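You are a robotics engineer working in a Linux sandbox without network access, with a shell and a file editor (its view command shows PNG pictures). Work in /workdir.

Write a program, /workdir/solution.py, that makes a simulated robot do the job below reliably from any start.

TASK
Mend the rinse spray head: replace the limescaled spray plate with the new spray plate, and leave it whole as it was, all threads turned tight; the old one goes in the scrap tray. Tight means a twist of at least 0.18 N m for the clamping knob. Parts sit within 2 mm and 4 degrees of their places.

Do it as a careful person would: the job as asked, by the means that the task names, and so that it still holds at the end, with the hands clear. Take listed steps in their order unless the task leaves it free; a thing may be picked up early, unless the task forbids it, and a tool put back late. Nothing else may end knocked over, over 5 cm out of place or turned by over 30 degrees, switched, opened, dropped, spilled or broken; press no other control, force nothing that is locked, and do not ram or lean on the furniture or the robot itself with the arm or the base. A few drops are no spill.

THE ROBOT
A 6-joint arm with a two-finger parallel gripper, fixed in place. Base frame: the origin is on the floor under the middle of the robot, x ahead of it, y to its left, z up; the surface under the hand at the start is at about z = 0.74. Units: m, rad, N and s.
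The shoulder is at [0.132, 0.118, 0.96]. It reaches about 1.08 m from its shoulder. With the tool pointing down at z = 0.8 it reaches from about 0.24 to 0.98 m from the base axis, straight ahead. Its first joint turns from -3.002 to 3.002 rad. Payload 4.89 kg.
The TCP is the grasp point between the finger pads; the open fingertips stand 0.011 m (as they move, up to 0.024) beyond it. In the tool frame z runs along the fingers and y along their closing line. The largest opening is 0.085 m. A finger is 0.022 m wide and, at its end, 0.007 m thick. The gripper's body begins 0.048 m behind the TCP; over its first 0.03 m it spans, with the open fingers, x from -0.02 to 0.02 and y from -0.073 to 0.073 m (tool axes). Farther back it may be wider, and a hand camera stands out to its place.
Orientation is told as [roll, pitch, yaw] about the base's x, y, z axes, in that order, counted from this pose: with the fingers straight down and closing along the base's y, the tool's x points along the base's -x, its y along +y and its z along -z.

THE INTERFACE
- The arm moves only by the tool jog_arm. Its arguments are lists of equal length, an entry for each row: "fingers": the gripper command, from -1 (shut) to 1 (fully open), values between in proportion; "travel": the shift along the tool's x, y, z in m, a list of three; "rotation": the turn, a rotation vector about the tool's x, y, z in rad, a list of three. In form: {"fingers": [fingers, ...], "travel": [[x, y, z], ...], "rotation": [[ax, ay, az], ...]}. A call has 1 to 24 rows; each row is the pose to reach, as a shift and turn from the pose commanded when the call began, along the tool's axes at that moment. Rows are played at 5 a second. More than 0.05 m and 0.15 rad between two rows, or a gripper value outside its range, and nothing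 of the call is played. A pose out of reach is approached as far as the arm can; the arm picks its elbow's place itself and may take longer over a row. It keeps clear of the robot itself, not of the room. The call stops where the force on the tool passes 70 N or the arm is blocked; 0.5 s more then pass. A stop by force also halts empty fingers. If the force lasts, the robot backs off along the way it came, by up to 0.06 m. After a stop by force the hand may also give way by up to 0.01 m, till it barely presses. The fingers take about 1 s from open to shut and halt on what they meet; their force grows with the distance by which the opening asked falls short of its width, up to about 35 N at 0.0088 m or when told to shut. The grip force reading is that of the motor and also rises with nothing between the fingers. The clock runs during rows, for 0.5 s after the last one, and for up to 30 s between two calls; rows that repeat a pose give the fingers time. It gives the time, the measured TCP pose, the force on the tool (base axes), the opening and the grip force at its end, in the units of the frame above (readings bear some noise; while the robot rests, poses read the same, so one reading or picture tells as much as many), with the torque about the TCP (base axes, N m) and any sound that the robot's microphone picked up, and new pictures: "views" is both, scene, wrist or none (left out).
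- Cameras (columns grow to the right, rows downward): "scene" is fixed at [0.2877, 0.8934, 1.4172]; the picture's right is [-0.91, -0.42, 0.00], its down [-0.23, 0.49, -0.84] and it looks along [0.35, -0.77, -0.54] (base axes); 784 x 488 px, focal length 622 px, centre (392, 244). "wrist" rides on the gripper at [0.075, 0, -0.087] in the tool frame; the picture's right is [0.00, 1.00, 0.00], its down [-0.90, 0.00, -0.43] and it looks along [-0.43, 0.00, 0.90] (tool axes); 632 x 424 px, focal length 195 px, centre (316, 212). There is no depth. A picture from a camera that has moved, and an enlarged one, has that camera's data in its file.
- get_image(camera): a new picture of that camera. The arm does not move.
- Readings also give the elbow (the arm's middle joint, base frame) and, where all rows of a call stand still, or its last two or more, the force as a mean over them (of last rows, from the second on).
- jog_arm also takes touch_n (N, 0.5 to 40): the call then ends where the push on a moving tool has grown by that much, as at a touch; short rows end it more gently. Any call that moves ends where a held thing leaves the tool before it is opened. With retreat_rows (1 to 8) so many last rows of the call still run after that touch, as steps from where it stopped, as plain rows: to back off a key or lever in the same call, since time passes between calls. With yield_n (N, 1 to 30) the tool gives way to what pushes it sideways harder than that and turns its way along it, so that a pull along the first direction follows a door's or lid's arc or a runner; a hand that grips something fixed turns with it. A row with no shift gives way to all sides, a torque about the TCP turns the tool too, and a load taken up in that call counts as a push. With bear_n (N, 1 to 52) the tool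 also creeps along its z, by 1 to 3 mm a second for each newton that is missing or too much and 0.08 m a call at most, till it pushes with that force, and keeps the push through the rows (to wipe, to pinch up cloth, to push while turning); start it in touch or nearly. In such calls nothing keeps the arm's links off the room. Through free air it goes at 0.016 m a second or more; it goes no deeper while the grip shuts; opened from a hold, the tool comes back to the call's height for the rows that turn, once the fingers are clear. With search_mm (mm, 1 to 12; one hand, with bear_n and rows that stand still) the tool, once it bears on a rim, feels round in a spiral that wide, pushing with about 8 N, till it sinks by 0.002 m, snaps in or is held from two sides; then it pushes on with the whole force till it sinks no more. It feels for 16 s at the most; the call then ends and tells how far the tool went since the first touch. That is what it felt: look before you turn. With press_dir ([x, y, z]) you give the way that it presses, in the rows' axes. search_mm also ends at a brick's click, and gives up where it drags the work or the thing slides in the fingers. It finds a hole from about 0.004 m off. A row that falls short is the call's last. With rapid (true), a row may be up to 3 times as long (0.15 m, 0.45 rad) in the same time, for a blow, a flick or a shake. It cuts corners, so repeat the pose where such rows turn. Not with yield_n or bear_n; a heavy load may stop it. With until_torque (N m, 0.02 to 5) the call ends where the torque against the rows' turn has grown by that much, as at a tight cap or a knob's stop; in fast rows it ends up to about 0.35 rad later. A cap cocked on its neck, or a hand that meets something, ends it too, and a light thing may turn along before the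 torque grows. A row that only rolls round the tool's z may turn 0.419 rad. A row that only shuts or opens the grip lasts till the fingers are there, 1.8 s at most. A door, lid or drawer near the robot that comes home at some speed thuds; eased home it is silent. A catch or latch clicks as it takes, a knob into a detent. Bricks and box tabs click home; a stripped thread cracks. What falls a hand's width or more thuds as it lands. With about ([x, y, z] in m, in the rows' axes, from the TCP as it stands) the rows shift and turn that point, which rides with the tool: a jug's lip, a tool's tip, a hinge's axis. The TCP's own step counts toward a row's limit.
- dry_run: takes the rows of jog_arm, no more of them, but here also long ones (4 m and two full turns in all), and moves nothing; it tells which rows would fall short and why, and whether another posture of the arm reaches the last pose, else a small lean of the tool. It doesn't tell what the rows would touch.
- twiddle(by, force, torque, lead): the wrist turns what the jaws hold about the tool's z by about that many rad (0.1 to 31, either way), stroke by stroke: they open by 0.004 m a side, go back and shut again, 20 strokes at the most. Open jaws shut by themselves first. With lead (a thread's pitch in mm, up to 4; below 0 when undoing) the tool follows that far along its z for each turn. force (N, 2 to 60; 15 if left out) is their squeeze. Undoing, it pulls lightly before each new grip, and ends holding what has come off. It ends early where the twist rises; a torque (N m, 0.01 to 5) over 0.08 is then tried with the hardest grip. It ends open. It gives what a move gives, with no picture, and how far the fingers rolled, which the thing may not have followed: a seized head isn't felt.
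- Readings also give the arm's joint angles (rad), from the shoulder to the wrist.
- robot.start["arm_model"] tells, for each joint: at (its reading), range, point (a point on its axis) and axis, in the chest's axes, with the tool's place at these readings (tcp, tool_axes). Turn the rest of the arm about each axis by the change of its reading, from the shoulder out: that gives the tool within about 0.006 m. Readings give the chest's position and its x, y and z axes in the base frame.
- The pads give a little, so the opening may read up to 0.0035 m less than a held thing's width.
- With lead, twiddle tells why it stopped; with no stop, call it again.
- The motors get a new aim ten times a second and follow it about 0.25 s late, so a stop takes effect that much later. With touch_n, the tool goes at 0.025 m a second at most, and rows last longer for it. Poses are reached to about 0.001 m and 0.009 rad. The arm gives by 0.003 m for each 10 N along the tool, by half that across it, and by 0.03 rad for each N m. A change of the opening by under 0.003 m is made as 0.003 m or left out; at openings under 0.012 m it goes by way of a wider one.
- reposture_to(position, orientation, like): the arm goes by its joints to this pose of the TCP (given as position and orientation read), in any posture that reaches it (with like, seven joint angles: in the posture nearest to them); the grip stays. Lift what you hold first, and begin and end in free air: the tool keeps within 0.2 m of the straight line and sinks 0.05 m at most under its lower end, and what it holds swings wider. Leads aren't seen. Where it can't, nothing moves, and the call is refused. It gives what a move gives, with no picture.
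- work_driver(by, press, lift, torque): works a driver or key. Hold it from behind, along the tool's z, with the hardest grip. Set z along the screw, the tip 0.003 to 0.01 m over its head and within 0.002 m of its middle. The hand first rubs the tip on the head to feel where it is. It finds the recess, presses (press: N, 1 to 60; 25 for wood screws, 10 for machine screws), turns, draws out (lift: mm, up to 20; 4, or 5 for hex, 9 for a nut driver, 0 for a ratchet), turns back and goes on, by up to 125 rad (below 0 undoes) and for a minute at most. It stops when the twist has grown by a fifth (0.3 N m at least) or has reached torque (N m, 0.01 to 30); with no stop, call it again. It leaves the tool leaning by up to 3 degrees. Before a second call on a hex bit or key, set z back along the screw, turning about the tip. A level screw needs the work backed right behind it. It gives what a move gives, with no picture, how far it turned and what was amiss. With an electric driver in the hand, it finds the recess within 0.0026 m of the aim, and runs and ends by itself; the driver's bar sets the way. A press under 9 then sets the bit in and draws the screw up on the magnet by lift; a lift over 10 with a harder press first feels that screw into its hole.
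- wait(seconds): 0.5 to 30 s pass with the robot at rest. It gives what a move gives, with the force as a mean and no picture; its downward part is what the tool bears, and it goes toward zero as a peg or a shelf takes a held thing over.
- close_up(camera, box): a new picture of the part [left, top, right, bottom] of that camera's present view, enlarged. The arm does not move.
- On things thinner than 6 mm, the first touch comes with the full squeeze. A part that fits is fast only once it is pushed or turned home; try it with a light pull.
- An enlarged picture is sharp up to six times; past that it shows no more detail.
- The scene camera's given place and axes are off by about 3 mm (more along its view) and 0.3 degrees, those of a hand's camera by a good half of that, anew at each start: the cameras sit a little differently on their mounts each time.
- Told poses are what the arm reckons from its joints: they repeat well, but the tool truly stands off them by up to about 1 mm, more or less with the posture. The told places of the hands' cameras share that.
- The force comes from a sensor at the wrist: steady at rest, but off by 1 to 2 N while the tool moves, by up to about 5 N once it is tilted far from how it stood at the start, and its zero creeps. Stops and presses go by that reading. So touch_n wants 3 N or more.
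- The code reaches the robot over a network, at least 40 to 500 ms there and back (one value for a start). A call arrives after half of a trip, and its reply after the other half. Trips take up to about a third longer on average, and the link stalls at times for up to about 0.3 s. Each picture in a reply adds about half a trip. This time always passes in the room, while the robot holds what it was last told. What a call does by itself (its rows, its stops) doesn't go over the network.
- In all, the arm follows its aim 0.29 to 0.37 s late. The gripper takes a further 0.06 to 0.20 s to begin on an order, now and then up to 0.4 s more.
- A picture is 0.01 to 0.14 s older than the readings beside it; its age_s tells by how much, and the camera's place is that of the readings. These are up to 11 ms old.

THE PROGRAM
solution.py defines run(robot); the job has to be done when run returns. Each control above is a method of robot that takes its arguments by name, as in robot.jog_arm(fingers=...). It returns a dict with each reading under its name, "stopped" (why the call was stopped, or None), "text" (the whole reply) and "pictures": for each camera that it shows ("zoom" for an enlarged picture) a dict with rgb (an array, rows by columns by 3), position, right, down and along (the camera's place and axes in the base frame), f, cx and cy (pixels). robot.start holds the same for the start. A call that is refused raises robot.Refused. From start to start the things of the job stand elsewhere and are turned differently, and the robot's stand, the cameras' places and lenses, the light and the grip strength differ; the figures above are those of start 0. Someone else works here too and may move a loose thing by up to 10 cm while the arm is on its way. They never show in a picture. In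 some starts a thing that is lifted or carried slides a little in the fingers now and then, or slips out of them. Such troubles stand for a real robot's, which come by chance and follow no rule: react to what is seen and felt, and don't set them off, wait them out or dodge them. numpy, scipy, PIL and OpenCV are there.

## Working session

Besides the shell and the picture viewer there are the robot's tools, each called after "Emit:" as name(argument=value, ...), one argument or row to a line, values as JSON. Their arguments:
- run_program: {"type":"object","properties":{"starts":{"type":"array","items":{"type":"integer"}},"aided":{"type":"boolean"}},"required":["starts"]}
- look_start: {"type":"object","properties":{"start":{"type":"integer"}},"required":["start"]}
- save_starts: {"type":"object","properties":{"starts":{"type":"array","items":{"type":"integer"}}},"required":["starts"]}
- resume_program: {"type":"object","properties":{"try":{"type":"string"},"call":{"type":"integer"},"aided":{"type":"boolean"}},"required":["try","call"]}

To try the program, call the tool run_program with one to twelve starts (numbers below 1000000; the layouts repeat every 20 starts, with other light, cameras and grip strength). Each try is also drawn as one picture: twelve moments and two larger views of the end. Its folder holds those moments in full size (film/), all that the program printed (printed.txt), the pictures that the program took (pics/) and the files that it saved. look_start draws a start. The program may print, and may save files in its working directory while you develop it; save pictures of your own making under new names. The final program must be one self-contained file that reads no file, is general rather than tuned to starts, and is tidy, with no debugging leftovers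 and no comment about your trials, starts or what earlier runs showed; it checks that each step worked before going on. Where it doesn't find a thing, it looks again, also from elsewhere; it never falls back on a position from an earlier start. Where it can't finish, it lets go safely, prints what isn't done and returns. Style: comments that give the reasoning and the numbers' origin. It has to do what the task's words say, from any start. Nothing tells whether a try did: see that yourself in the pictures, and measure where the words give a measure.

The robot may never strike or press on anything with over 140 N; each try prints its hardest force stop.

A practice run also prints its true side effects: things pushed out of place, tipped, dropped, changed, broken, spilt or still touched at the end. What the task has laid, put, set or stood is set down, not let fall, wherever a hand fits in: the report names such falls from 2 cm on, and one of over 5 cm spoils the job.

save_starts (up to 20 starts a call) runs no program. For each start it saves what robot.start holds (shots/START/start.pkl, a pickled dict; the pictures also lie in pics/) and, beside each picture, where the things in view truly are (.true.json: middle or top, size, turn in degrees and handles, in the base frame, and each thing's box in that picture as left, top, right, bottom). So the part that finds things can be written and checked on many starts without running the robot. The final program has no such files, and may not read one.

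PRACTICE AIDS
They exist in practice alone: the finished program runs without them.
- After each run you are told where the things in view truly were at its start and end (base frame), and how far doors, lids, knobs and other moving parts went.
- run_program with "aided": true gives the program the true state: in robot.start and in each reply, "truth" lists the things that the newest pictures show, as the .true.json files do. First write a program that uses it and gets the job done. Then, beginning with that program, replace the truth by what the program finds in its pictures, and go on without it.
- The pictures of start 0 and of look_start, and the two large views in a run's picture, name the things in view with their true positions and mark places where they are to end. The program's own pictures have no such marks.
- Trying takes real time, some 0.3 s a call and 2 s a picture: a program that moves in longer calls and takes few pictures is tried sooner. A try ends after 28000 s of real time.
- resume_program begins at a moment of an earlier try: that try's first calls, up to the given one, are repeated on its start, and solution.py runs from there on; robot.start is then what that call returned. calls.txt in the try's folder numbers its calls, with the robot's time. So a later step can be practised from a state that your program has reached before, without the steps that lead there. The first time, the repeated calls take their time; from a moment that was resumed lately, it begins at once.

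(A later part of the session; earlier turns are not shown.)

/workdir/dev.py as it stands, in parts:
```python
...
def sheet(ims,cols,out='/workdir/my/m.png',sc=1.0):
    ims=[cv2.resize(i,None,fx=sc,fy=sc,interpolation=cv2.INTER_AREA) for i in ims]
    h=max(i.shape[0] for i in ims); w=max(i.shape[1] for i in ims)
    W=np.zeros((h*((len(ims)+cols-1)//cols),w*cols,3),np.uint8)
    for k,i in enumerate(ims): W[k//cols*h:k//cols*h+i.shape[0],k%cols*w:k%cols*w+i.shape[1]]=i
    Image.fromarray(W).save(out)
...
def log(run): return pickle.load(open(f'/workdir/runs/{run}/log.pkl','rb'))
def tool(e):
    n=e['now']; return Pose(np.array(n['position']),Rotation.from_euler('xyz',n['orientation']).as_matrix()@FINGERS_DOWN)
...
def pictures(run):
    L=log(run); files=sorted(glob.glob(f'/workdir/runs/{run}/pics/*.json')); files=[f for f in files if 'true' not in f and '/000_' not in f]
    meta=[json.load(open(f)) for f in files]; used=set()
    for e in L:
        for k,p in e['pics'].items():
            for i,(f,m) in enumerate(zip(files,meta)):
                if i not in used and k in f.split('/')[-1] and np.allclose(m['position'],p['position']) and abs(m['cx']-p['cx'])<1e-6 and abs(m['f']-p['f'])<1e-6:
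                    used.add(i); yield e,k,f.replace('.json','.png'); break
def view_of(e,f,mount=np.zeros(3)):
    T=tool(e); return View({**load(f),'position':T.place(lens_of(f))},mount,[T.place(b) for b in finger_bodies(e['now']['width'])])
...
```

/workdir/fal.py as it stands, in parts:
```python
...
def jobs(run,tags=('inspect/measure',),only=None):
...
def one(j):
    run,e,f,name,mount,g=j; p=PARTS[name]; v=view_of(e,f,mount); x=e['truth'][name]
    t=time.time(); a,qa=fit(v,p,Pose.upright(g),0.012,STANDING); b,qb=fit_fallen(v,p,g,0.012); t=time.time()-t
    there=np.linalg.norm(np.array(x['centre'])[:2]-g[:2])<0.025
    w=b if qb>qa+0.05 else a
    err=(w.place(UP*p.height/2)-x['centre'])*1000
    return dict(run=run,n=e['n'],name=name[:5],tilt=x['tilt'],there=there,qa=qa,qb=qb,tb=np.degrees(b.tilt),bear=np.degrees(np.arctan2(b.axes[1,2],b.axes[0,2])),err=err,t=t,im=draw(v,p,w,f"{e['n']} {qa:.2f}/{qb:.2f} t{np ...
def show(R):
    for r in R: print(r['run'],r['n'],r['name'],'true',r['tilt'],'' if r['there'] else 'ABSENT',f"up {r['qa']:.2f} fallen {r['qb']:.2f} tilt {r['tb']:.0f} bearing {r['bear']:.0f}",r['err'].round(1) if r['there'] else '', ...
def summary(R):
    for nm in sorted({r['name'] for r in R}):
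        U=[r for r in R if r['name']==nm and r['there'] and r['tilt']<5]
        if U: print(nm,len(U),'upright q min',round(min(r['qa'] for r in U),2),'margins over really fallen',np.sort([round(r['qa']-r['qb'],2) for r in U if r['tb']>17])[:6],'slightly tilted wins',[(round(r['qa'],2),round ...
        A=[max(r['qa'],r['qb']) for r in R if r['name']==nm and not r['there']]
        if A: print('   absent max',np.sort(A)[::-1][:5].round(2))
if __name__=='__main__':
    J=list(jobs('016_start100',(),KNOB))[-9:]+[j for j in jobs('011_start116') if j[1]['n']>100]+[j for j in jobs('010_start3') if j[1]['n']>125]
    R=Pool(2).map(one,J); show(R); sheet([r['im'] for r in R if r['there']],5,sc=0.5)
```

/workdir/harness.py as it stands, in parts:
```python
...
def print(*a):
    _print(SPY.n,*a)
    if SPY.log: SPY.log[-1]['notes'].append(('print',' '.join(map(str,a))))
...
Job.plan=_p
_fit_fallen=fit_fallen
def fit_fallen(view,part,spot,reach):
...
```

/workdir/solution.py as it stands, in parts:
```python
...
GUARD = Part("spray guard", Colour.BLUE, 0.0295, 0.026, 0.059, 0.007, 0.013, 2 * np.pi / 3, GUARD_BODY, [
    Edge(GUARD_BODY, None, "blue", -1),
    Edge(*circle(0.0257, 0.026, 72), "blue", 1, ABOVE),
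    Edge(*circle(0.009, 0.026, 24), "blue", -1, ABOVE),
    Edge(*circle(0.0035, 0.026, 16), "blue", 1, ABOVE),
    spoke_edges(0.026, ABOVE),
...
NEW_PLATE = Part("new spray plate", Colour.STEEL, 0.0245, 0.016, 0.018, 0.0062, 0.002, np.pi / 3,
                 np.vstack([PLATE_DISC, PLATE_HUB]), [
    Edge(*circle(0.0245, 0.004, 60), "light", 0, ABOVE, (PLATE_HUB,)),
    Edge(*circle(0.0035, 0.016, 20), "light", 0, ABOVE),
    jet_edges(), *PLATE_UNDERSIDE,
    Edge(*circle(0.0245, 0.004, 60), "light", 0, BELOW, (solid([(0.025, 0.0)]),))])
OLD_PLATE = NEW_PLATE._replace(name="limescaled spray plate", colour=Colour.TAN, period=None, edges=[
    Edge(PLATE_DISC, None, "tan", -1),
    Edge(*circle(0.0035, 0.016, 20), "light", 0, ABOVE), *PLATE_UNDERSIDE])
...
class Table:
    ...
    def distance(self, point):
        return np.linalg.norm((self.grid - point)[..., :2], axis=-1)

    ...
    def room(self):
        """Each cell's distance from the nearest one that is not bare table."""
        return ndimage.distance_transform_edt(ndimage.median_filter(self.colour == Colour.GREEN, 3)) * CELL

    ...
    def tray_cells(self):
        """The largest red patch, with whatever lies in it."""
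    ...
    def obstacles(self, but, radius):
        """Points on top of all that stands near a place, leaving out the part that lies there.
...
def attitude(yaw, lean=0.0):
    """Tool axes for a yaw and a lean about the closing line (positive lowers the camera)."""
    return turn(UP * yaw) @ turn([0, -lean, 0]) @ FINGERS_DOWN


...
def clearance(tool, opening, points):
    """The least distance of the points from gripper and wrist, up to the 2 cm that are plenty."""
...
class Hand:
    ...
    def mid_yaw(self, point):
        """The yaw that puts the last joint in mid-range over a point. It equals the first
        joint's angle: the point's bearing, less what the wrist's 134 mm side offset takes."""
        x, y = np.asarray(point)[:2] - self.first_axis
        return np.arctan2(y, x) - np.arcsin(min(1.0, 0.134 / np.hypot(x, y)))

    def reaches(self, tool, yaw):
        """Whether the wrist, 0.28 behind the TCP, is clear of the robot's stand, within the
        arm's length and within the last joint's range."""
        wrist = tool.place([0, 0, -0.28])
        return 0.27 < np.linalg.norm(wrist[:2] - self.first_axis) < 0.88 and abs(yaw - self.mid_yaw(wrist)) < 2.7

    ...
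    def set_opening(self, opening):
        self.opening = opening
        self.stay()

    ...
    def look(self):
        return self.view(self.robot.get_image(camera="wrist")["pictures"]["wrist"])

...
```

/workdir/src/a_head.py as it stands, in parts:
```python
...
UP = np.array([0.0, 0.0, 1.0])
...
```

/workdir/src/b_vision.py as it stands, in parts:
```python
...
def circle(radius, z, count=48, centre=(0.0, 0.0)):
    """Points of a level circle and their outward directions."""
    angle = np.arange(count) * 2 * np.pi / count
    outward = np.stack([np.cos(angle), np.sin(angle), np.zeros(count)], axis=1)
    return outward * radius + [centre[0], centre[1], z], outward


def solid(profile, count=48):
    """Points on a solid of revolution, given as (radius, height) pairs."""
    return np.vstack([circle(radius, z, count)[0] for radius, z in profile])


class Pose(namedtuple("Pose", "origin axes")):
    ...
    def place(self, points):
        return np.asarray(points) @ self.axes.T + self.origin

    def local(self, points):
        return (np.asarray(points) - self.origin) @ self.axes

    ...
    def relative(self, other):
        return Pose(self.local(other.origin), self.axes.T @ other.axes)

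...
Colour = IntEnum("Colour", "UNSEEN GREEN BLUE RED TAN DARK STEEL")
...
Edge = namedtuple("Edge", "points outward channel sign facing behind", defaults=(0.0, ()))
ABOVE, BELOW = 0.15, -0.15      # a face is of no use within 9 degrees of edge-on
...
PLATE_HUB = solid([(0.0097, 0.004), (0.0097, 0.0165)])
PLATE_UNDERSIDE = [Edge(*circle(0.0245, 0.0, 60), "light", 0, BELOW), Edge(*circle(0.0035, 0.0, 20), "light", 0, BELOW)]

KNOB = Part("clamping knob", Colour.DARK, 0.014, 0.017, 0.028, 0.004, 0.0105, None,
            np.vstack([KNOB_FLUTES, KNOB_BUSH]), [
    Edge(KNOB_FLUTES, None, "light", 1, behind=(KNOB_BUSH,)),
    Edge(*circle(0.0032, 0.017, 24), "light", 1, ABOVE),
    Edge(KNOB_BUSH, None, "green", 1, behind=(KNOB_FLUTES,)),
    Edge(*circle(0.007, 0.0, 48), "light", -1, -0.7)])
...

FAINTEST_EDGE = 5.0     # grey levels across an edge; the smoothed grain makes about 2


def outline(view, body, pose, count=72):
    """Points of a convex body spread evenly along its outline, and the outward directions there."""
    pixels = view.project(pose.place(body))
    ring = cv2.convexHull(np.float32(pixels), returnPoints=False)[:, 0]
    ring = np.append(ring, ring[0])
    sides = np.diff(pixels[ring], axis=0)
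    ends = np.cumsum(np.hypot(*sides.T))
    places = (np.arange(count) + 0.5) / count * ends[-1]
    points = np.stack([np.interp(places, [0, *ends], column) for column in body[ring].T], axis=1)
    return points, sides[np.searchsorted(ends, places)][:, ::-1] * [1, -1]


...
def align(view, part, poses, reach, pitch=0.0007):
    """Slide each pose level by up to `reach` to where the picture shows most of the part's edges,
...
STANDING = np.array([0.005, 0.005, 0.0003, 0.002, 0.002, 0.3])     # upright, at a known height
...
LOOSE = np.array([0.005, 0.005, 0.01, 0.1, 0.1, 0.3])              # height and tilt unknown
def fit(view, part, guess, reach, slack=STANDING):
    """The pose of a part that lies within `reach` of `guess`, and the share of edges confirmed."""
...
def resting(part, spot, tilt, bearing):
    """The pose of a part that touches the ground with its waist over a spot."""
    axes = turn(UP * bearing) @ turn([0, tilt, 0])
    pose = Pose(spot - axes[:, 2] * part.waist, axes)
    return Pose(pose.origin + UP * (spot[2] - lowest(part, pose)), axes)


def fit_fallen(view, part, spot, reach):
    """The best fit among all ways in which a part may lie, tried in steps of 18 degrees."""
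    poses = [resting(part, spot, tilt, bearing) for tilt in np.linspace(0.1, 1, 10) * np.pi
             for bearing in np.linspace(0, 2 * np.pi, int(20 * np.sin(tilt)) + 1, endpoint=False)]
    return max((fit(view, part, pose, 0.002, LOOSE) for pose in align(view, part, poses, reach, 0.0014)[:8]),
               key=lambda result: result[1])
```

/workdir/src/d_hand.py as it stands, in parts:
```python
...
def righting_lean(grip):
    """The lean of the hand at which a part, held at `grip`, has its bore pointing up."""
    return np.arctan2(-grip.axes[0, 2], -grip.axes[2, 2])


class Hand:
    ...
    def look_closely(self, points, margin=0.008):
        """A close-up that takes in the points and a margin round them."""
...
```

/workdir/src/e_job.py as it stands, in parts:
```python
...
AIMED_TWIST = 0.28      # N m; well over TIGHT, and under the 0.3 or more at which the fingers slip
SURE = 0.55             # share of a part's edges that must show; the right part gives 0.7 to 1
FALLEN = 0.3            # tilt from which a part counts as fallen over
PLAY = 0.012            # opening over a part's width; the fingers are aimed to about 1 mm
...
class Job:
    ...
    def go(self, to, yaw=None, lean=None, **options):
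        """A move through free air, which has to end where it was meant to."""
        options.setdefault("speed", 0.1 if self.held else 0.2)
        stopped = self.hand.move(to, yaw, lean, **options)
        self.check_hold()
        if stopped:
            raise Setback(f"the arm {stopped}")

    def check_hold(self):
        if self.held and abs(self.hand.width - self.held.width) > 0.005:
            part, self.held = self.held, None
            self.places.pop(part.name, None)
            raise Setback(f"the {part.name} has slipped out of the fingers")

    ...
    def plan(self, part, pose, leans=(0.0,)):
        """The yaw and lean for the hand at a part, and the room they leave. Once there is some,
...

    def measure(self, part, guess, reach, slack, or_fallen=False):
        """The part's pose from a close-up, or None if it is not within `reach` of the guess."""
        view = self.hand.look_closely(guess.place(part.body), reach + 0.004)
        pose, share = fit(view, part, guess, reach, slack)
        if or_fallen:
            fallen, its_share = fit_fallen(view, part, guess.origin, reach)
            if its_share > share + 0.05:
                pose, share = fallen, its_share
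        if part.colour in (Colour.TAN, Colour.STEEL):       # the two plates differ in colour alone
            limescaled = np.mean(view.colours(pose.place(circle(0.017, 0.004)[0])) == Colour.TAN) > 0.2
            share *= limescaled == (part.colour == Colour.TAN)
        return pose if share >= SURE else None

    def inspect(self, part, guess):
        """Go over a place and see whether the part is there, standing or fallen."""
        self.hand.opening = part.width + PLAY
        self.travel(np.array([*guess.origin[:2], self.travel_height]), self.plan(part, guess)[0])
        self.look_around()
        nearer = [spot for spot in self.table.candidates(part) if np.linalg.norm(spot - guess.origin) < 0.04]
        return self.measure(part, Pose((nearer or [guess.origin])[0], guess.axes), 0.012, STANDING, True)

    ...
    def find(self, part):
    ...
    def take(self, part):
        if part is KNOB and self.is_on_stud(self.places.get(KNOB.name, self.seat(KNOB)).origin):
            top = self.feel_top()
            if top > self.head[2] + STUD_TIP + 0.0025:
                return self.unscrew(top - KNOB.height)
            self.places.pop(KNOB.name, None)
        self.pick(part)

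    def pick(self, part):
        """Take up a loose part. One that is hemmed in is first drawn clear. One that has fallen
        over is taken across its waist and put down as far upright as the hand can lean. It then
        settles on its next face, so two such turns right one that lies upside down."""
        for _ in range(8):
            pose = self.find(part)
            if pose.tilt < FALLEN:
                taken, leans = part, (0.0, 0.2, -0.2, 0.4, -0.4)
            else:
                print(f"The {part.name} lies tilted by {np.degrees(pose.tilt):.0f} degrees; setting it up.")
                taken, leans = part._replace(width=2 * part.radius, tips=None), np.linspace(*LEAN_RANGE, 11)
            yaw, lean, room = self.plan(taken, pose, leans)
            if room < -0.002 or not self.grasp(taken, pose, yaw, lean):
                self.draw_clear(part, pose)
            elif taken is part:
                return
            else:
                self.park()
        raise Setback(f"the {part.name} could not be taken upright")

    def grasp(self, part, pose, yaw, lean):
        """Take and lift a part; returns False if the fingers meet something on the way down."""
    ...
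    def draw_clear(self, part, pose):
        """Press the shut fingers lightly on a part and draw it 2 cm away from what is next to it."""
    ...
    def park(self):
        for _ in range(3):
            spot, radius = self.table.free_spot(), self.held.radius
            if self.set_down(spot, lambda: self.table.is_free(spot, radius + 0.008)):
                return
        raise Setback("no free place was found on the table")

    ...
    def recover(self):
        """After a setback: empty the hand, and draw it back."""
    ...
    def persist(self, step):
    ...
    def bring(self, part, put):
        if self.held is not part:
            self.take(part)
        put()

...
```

View /workdir/my/m.png

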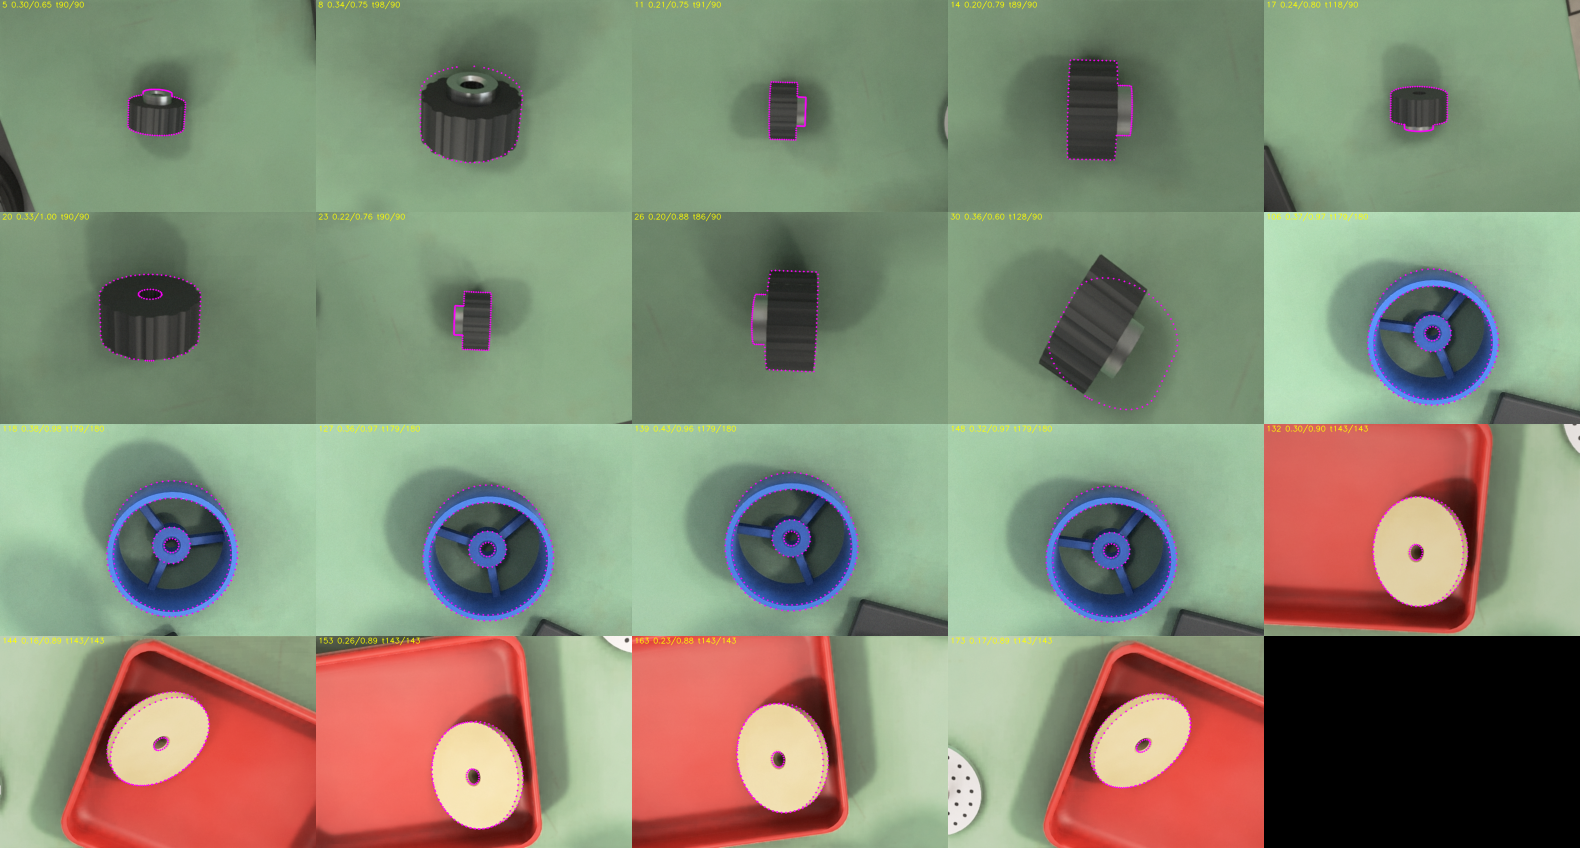

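```bash
cd /workdir && python - <<'E'
p='src/b_vision.py'; s=open(p).read()
s=s.replace('''def outline(view, body, pose, count=72):''','''def outline(view, body, pose):''')
s=s.replace('''    places = (np.arange(count) + 0.5) / count * ends[-1]
''','''    count = int(np.clip(np.ptp(body) / 0.0004, 12, 72))      # small bodies weigh less
    places = (np.arange(count) + 0.5) / count * ends[-1]
''').replace("np.ptp(body) /","np.ptp(body[:, 0]) /")
s=s[:s.index("def fit_fallen")]+'''def fit_tilted(view, part, spot, reach, tilts):
    """The best fit of a part that lies near a spot, tilted any way by one of `tilts` (degrees)."""
    poses = [resting(part, spot, tilt, bearing) for tilt in np.radians(tilts)
             for bearing in np.linspace(0, 2 * np.pi, int(24 * np.sin(tilt)) + 1, endpoint=False)]
    return max((fit(view, part, pose, 0.002, LOOSE) for pose in align(view, part, poses, reach, 0.0014)[:6]),
               key=lambda result: result[1])


def fit_any_way(view, part, guess, reach):
    """Like `fit`, for a part that may have fallen over. On a flat top it stands, or lies on its
    side, on the edges of hub and disc, or upside down. Failing that, it leans on something."""
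    standing, share = fit(view, part, guess, reach)
    fallen, its_share = fit_tilted(view, part, guess.origin, reach, (90, 143, 180))
    if max(share, its_share) < SURE:
        return fit_tilted(view, part, guess.origin, reach, (12, 28, 45, 65, 110, 125, 163))
    return (fallen, its_share) if its_share > share + 0.03 else (standing, share)
'''
s=s.replace("FAINTEST_EDGE = 5.0 ","SURE = 0.55             # share of a part's edges that must show; the right part gives 0.7 to 1\nFAINTEST_EDGE = 5.0 ")
open(p,'w').write(s)
p='src/e_job.py'; s=open(p).read()
s=s.replace("SURE = 0.55             # share of a part's edges that must show; the right part gives 0.7 to 1\n","")
a=s.index("    def measure(self"); b=s.index("        if part.colour in (Colour.TAN")
s=s[:a]+'''    def measure(self, part, guess, reach, slack=None):
        """The part's pose from a close-up, or None if it is not within `reach` of the guess.
        Without `slack` it may lie any way up."""
        view = self.hand.look_closely(guess.place(part.body), reach + 0.004)
        pose, share = fit_any_way(view, part, guess, reach) if slack is None else fit(view, part, guess, reach, slack)
'''+s[b:]
s=s.replace("0.012, STANDING, True)","0.012)")
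open(p,'w').write(s)
p='harness.py'; s=open(p).read()
s=s[:s.index("_fit_fallen=fit_fallen")]+'''_fit_tilted=fit_tilted
def fit_tilted(view,part,spot,reach,tilts):
    n=len(SPY.log[-1]['notes']); pose,q=_fit_tilted(view,part,spot,reach,tilts); del SPY.log[-1]['notes'][n:]
    SPY.log[-1]['notes'].append(('fallen',part.name,pose.origin.tolist(),pose.axes.tolist(),float(q),list(spot),None,reach,None,(view.told.local(view.camera.origin)).tolist()))
    return pose,q
'''
open(p,'w').write(s)
p='fal.py'; s=open(p).read()
s=s.replace("b,qb=fit_fallen(v,p,g,0.012);","b,qb=fit_tilted(v,p,g,0.012,(90,143,180))\n    if max(qa,qb)<SURE: b,qb=fit_tilted(v,p,g,0.012,(12, 28, 45, 65, 110, 125, 163))\n    pass;").replace("qa+0.05","qa+0.03")
s=s[:s.index("if __name__")]+'''if __name__=='__main__':
    if len(sys.argv)==1:
        J=list(jobs('016_start100',(),KNOB))[-9:]+[j for j in jobs('011_start116') if j[1]['n']>100][:3]+[j for j in jobs('010_start3') if j[1]['n']>125][:3]
        R=Pool(2).map(one,J); show(R)
    else:
        R=Pool(2).map(one,[j for r in sys.argv[1:] for j in jobs(r)]); summary(R); show([r for r in R if r['there'] and (r['tilt']>=5 or r['qb']>r['qa']-0.1)])
    sheet([r['im'] for r in R if r['there'] and r['tilt']>=5][:25] or [R[0]['im']],5,sc=0.5)
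'''
open(p,'w').write(s)
E
python fal.py; time python fal.py $(ls runs | grep -E "^011_start1(0|1[45789])") ; python reg.py $(ls runs | grep ^011_) | grep clamp
```

```text
016_start100 5 clamp true 90  up 0.31 fallen 0.78 tilt 90 bearing -107 [-1.6 -0.7  0. ] 1.6s
016_start100 8 clamp true 90  up 0.38 fallen 0.70 tilt 141 bearing 72 [-2.5 -3.8  2.5] 1.8s
016_start100 11 clamp true 90  up 0.22 fallen 0.86 tilt 88 bearing -108 [ 1.4 -2.8 -1.3] 1.5s
016_start100 14 clamp true 90  up 0.18 fallen 0.87 tilt 87 bearing -109 [ 0.9 -2.6 -0.3] 2.2s
016_start100 17 clamp true 90  up 0.22 fallen 0.96 tilt 90 bearing -107 [2.7 0.5 0. ] 1.5s
016_start100 20 clamp true 90  up 0.34 fallen 1.00 tilt 90 bearing -107 [ 2.7  0.8 -0.6] 1.4s
016_start100 23 clamp true 90  up 0.23 fallen 0.85 tilt 90 bearing -107 [-0.1  2.   0.7] 2.1s
016_start100 26 clamp true 90  up 0.14 fallen 0.92 tilt 90 bearing -107 [-0.5  2.4 -1.2] 1.9s
016_start100 30 clamp true 90  up 0.32 fallen 0.86 tilt 90 bearing -107 [ 2.7 -1.2  0.1] 1.4s
011_start116 106 spray true 180  up 0.37 fallen 0.97 tilt 179 bearing -1 [-0.8 -0.7  1.8] 2.7s
011_start116 109 spray true 180 ABSENT up 0.15 fallen 0.34 tilt 110 bearing -96  7.1s
011_start116 118 spray true 180  up 0.38 fallen 0.98 tilt 179 bearing 48 [-0.3 -1.   1.2] 3.3s
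010_start3 132 limes true 143  up 0.30 fallen 0.90 tilt 143 bearing 137 [ 0.8 -0.4  1.8] 1.5s
010_start3 135 limes true 143 ABSENT up 0.16 fallen 0.39 tilt 171 bearing 143  4.6s
010_start3 144 limes true 143  up 0.16 fallen 0.90 tilt 143 bearing 137 [-0.9  0.3  2.1] 1.8s
clamp 12 upright q min 0.86 margins over really fallen [0.18 0.25 0.28 0.31 0.32 0.32] slightly tilted wins []
   absent max [0.]
limes 22 upright q min 0.82 margins over really fallen [0.06 0.1  0.11 0.12 0.12 0.12] slightly tilted wins []
new s 13 upright q min 1.0 margins over really fallen [0.23 0.29 0.34 0.35 0.36 0.38] slightly tilted wins []
spray 23 upright q min 0.91 margins over really fallen [0.17 0.17 0.19 0.2  0.21 0.21] slightly tilted wins []
011_start100 111 limes true 0  up 0.95 fallen 0.88 tilt 180 bearing -9 [0.3 0.1 0.6] 2.6s
('clamp', 'measure') 36 q old/new min [0.8  0.82] mean [0.85 0.88] shift [ 0.17  0.01 -0.27] max [1.06 0.25 1.59] err [1.23 1.47] tilt [0.29 0.28] [1.3 1.1]
('clamp', 'measure_grip') 51 q old/new min [0.75 0.79] mean [0.85 0.88] shift [ 0.59  0.01 -0.67] max [1.62 0.37 2.13] err [0.78 1.01] tilt [0.63 0.81] [1.5 2.4]
real	1m39.432s
user	3m10.014s
sys	0m0.783s
```

```bash
cd /workdir && sed -i 's/0\.0043)/0.004)/g' src/b_vision.py && python - <<'E'
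p='src/b_vision.py'; s=open(p).read()
s=s.replace('''PLATE_UNDERSIDE = [Edge(*circle(0.0245, 0.0, 60), "light", 0, BELOW), Edge(*circle(0.0035, 0.0, 20), "light", 0, BELOW)]''','''PLATE_UNDERSIDE = [Edge(*circle(radius, 0.0), "light", 0, BELOW) for radius in (0.0245, 0.0035)]''')
open(p,'w').write(s)
E
cat > reg2.py <<'E'
from dev import *
import sys
from multiprocessing import Pool
def one(run):
    out=[]
    for e,k,f in pictures(run):
        N=[x for x in e['notes'] if x[0]=='fit']
        if len(N)!=1 or N[0][1]!=KNOB.name or N[0][4]<0.55 or not e['tag'].endswith(('measure_grip','pick/measure')): continue
        n=N[0]; v=view_of(e,f,np.array(n[9])); c=np.array(e['truth'][KNOB.name]['centre']); T=tool(e)
        o=Pose(np.array(n[2]),np.array(n[3])); row=[(o.place(UP*0.0085)-c)@T.axes*1000]; tl=[righting_lean(T.relative(o))]
        for r in (0.01375,0.01385,0.01395):
            p=KNOB._replace(edges=[KNOB.edges[0]._replace(points=solid([(r,0.004),(r,0.017)]))]+KNOB.edges[1:])
            pose,q=fit(v,p,Pose(np.array(n[5]),np.array(n[6])),n[7],np.array(n[8])); row.append((pose.place(UP*0.0085)-c)@T.axes*1000); tl.append(righting_lean(T.relative(pose)))
        out.append((e['tag'].split('/')[-1],np.hstack([np.array(row),np.degrees(tl)[:,None]])))
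    return out
if __name__=='__main__':
    R=sum(Pool(2).map(one,sys.argv[1:]),[])
    for t in ('measure','measure_grip'):
        A=np.array([r[1] for r in R if r[0]==t]); print(t,len(A)); print(np.hstack([A.mean(0),A.std(0),np.abs(A).max(0)]).round(2))
E
python reg2.py $(ls runs | grep -E "^01[01]_")
```

```text
measure 23
[[ 0.01  0.36 -0.75  0.03  0.89  2.27  0.48  0.43  3.72 10.89  1.42  0.92]
 [ 0.76  0.41 -1.98 -0.03  1.03  2.3   0.52  0.36  3.31 10.9   2.76  0.75]
 [ 0.39  0.41 -1.28 -0.01  1.01  2.29  0.61  0.42  3.51 10.88  2.42  0.73]
 [-0.12  0.41 -0.32  0.04  1.01  2.29  0.6   0.44  4.02 10.85  1.69  0.91]]
measure_grip 98
[[-0.1  -0.05  0.1   0.02  0.43  0.45  0.49  0.38  1.28  1.49  1.59  1.04]
 [ 0.51 -0.02 -0.59 -0.07  0.6   0.6   0.6   0.48  1.66  1.51  2.21  1.22]
 [ 0.05 -0.02  0.03 -0.06  0.58  0.61  0.55  0.5   1.56  1.56  1.47  1.24]
 [-0.31 -0.01  0.51 -0.01  0.57  0.6   0.49  0.46  1.51  1.51  1.86  1.42]]
```

```bash
cd /workdir && python reg2.py $(ls runs | grep -E "^011_")
```

```text
measure 12
[[-0.27  0.82 -0.72 -0.02  1.11  3.05  0.55  0.39  3.72 10.89  1.34  0.72]
 [ 0.4   0.83 -1.99 -0.06  1.2   3.05  0.56  0.36  3.31 10.9   2.52  0.72]
 [ 0.06  0.83 -1.34  0.    1.17  3.04  0.57  0.39  3.51 10.88  1.9   0.67]
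 [-0.46  0.83 -0.34  0.09  1.16  3.03  0.57  0.44  4.02 10.85  1.06  0.91]]
measure_grip 51
[[-0.14 -0.12  0.18 -0.04  0.42  0.52  0.49  0.38  0.98  1.49  1.59  0.93]
 [ 0.5  -0.13 -0.69 -0.1   0.51  0.51  0.57  0.47  1.66  1.51  2.21  1.22]
 [-0.01 -0.11 -0.02 -0.13  0.49  0.52  0.52  0.53  1.18  1.56  1.39  1.24]
 [-0.38 -0.11  0.5  -0.01  0.45  0.51  0.43  0.47  1.14  1.51  1.32  1.42]]
```

```bash
cd /workdir && python - <<'E'
p='src/e_job.py'; s=open(p).read()
s=s.replace('''        for _ in range(8):
            pose = self.find(part)
''','''        barred = np.full(3, np.inf)     # where the fingers last failed to get down to it
        for _ in range(8):
            pose = self.find(part)
''')
s=s.replace('''            if room < -0.002 or not self.grasp(taken, pose, yaw, lean):
                self.draw_clear(part, pose)
''','''            if room < -0.002 or np.linalg.norm(pose.origin - barred) < 0.004:
                self.draw_clear(part, pose)
            elif not self.grasp(taken, pose, yaw, lean):
                barred = pose.origin
''')
s=s.replace('''        self.places.pop(part.name, None)
        waist, top =''','''        print(f"The {part.name} is hemmed in; drawing it clear.")
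        self.places.pop(part.name, None)
        waist, top =''')
open(p,'w').write(s)
E
cat > exp5.py <<'E'

LIMIT=1100
def _drop(job,spy,part,rng,where=None):
    h=job.hand
    if where is None:
        T=job.table; ok=(T.room()>0.05)&(T.distance(job.head)<0.17)
        cells=T.grid[ok]; where=cells[rng.integers(len(cells))]
    # regrip askew, so that the part leaves the hand well tilted
    job.park(); pose=job.find(part); yaw,lean,room=job.plan(part,pose,(-0.5,)); 
    if room<0.002: yaw,lean,room=job.plan(part,pose,(0.0,))
    job.grasp(part,pose,yaw,lean)
    away=where-job.head; best=None
    for sw in rng.permutation(np.linspace(-2.4,2.4,17)):
        yaw=h.mid_yaw(where)+sw; lean=rng.uniform(0.8,1.25); tool=Pose(where+UP*0.12,attitude(yaw,lean))
        if h.reaches(tool,yaw) and clearance(tool,0.08,job.table.obstacles(where,0))>0.015: best=(yaw,lean); break
    if best is None: best=(h.mid_yaw(where),0.3)
    job.go(np.array([*h.aim.origin[:2],job.head[2]+0.28])); job.go(where+UP*0.28,*best); job.go(where+UP*0.12)
    job.held=None; job.places.pop(part.name,None); h.set_opening(0.085); job.go(where+UP*0.28); job.go(where+UP*0.28,lean=0.0); h.look()
    x=spy.truth[part.name]; print('DROP',part.name[:5],'tilt',x.get('tilt'),'from head',np.round(np.array(x['centre'])-job.head,3))
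def _run(spy):
    job=Job(spy); job.persist(job.prepare); rng=np.random.default_rng(int(abs(spy.start['position'][0])*1e4)+SEED)
    for part in (KNOB,GUARD,OLD_PLATE,NEW_PLATE):
        job.persist(lambda: job.take(part)); n0=spy.n
        try: _drop(job,spy,part,rng,job.table.grid[job.table.tray_cells()].mean(axis=0) if part is OLD_PLATE else None)
        except Setback as s: print('drop failed',s); job.recover()
        n0=spy.n
        try: job.persist(job.scrap if part is OLD_PLATE else lambda: job.bring(part,job.park))
        except Failure as f: print('FAILED',f); job.recover()
        print('END',part.name[:5],'tilt',spy.truth[part.name].get('tilt'),spy.n-n0,'calls')
SEED=0
E
cat src/*.py harness.py exp5.py > solution.py
```

```text
(no output)
```

Emit:
run_program(
  starts=[100,103,105],
  aided=true,
)

```text
start 100: the program ran to its end; ended at 627 s after 368 calls; force stops 0; side effects: none; picture: runs/017_start100/film.png
truly, at the start (base frame, m): new spray plate middle [0.511, 0.362, 0.748], turned -74.0 degrees; spray guard middle [0.595, 0.305, 0.866], turned -90.0 degrees; clamping knob middle [0.595, 0.305, 0.887], turned -90.0 degrees; limescaled spray plate middle [0.595, 0.305, 0.863], turned -90.0 degrees; scrap tray top [0.743, 0.29, 0.744], turned 88.0 degrees
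truly, at the end (base frame, m): new spray plate middle [0.475, 0.355, 0.748], turned 4.0 degrees; spray guard middle [0.475, 0.255, 0.753], turned 103.0 degrees; clamping knob middle [0.595, 0.175, 0.748], turned -179.0 degrees; limescaled spray plate middle [0.744, 0.29, 0.752], turned -146.0 degrees; scrap tray top [0.743, 0.289, 0.744], turned 88.0 degrees; scrap tray middle [0.743, 0.289, 0.752], turned 88.0 degrees
100 DROP clamp tilt 0 from head [-0.06  -0.04   0.008]
133 END clamp tilt 0 33 calls
171 DROP spray tilt 0 from head [0.1   0.145 0.013]
183 Trying again: the spray guard is no longer where it was seen.
212 END spray tilt 0 41 calls
249 DROP limes tilt 0 from head [ 0.158 -0.037  0.012]
279 END limes tilt 0 30 calls
323 DROP new s tilt 0 from head [-0.082  0.162  0.008]
339 Trying again: the new spray plate has slipped out of the fingers.
368 END new s tilt 0 45 calls

start 103: the program ran to its end; ended at 642 s after 372 calls; force stops 0; side effects: none; picture: runs/017_start103/film.png
truly, at the start (base frame, m): new spray plate middle [0.236, -0.723, 0.748], turned -61.0 degrees; spray guard middle [0.405, -0.595, 0.866], turned -180.0 degrees; clamping knob middle [0.405, -0.595, 0.887], turned -180.0 degrees; limescaled spray plate middle [0.405, -0.595, 0.863], turned -180.0 degrees; scrap tray top [0.369, -0.723, 0.744], turned 67.0 degrees; scrap tray middle [0.369, -0.723, 0.752], turned 67.0 degrees; pan support middle [-0.02, -0.745, 0.771], turned 160.0 degrees
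truly, at the end (base frame, m): new spray plate middle [0.355, -0.476, 0.748], turned 31.0 degrees; spray guard middle [0.524, -0.65, 0.77], turned 175.0 degrees; clamping knob middle [0.285, -0.545, 0.748], turned 175.0 degrees; limescaled spray plate middle [0.369, -0.723, 0.752], turned 151.0 degrees; scrap tray top [0.369, -0.723, 0.744], turned 67.0 degrees; scrap tray middle [0.369, -0.723, 0.752], turned 67.0 degrees
99 DROP clamp tilt 0 from head [0.151 0.051 0.008]
131 END clamp tilt 0 32 calls
169 DROP spray tilt 180 from head [-0.035  0.14   0.013]
178 The spray guard lies tilted by 179 degrees; setting it up.
194 Trying again: the arm fell short of its aim.
196 Also, the arm fell short of its aim.
197 Trying again: the arm fell short of its aim.
199 Also, the arm fell short of its aim.
200 Trying again: the arm fell short of its aim.
202 Also, the arm fell short of its aim.
203 Trying again: the arm fell short of its aim.
205 Also, the arm fell short of its aim.
206 Trying again: the arm fell short of its aim.
208 Also, the arm fell short of its aim.
209 Trying again: the arm fell short of its aim.
211 Also, the arm fell short of its aim.
211 FAILED 6 attempts did not succeed
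213 Also, the arm fell short of its aim.
213 END spray tilt 105 44 calls
226 The limescaled spray plate is hemmed in; drawing it clear.
226 Trying again: the fingers did not get down to the limescaled spray plate.
274 drop failed the fingers did not close on the limescaled spray plate
301 END limes tilt 0 25 calls
345 DROP new s tilt 0 from head [0.141 0.02  0.008]
372 END new s tilt 0 27 calls

start 105: the program ran to its end; ended at 667 s after 317 calls; force stops 0; side effects: none; picture: runs/017_start105/film.png
truly, at the start (base frame, m): new spray plate middle [0.545, 0.059, 0.748], turned -174.0 degrees; spray guard middle [0.595, 0.155, 0.866], turned -90.0 degrees; clamping knob middle [0.595, 0.155, 0.887], turned -90.0 degrees; limescaled spray plate middle [0.595, 0.155, 0.863], turned -90.0 degrees; scrap tray top [0.728, 0.135, 0.744], turned -68.0 degrees; small burner cap middle [0.578, -0.36, 0.747], turned -90.0 degrees; pan support middle [0.745, -0.27, 0.771], turned -110.0 degrees
truly, at the end (base frame, m): new spray plate middle [0.595, 0.025, 0.748], turned 131.0 degrees; spray guard middle [0.545, 0.275, 0.753], turned -88.0 degrees; clamping knob middle [0.475, 0.205, 0.748], turned -143.0 degrees; limescaled spray plate middle [0.729, 0.138, 0.752], turned -33.0 degrees; scrap tray top [0.728, 0.138, 0.744], turned -67.0 degrees; scrap tray middle [0.728, 0.138, 0.752], turned -67.0 degrees; pan support middle [0.745, -0.27, 0.771], turned -110.0 degrees; spray head leaflet middle [0.943, 0.159, 0.873], turned -90.0 degrees; small burner cap middle [0.578, -0.36, 0.747], turned -90.0 degrees
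88 drop failed the clamping knob is no longer where it was seen
121 END clamp tilt 0 31 calls
159 DROP spray tilt 0 from head [0.104 0.096 0.013]
186 END spray tilt 0 27 calls
219 drop failed the limescaled spray plate has slipped out of the fingers
251 END limes tilt 0 30 calls
288 drop failed the new spray plate has slipped out of the fingers
317 END new s tilt 0 27 calls
```

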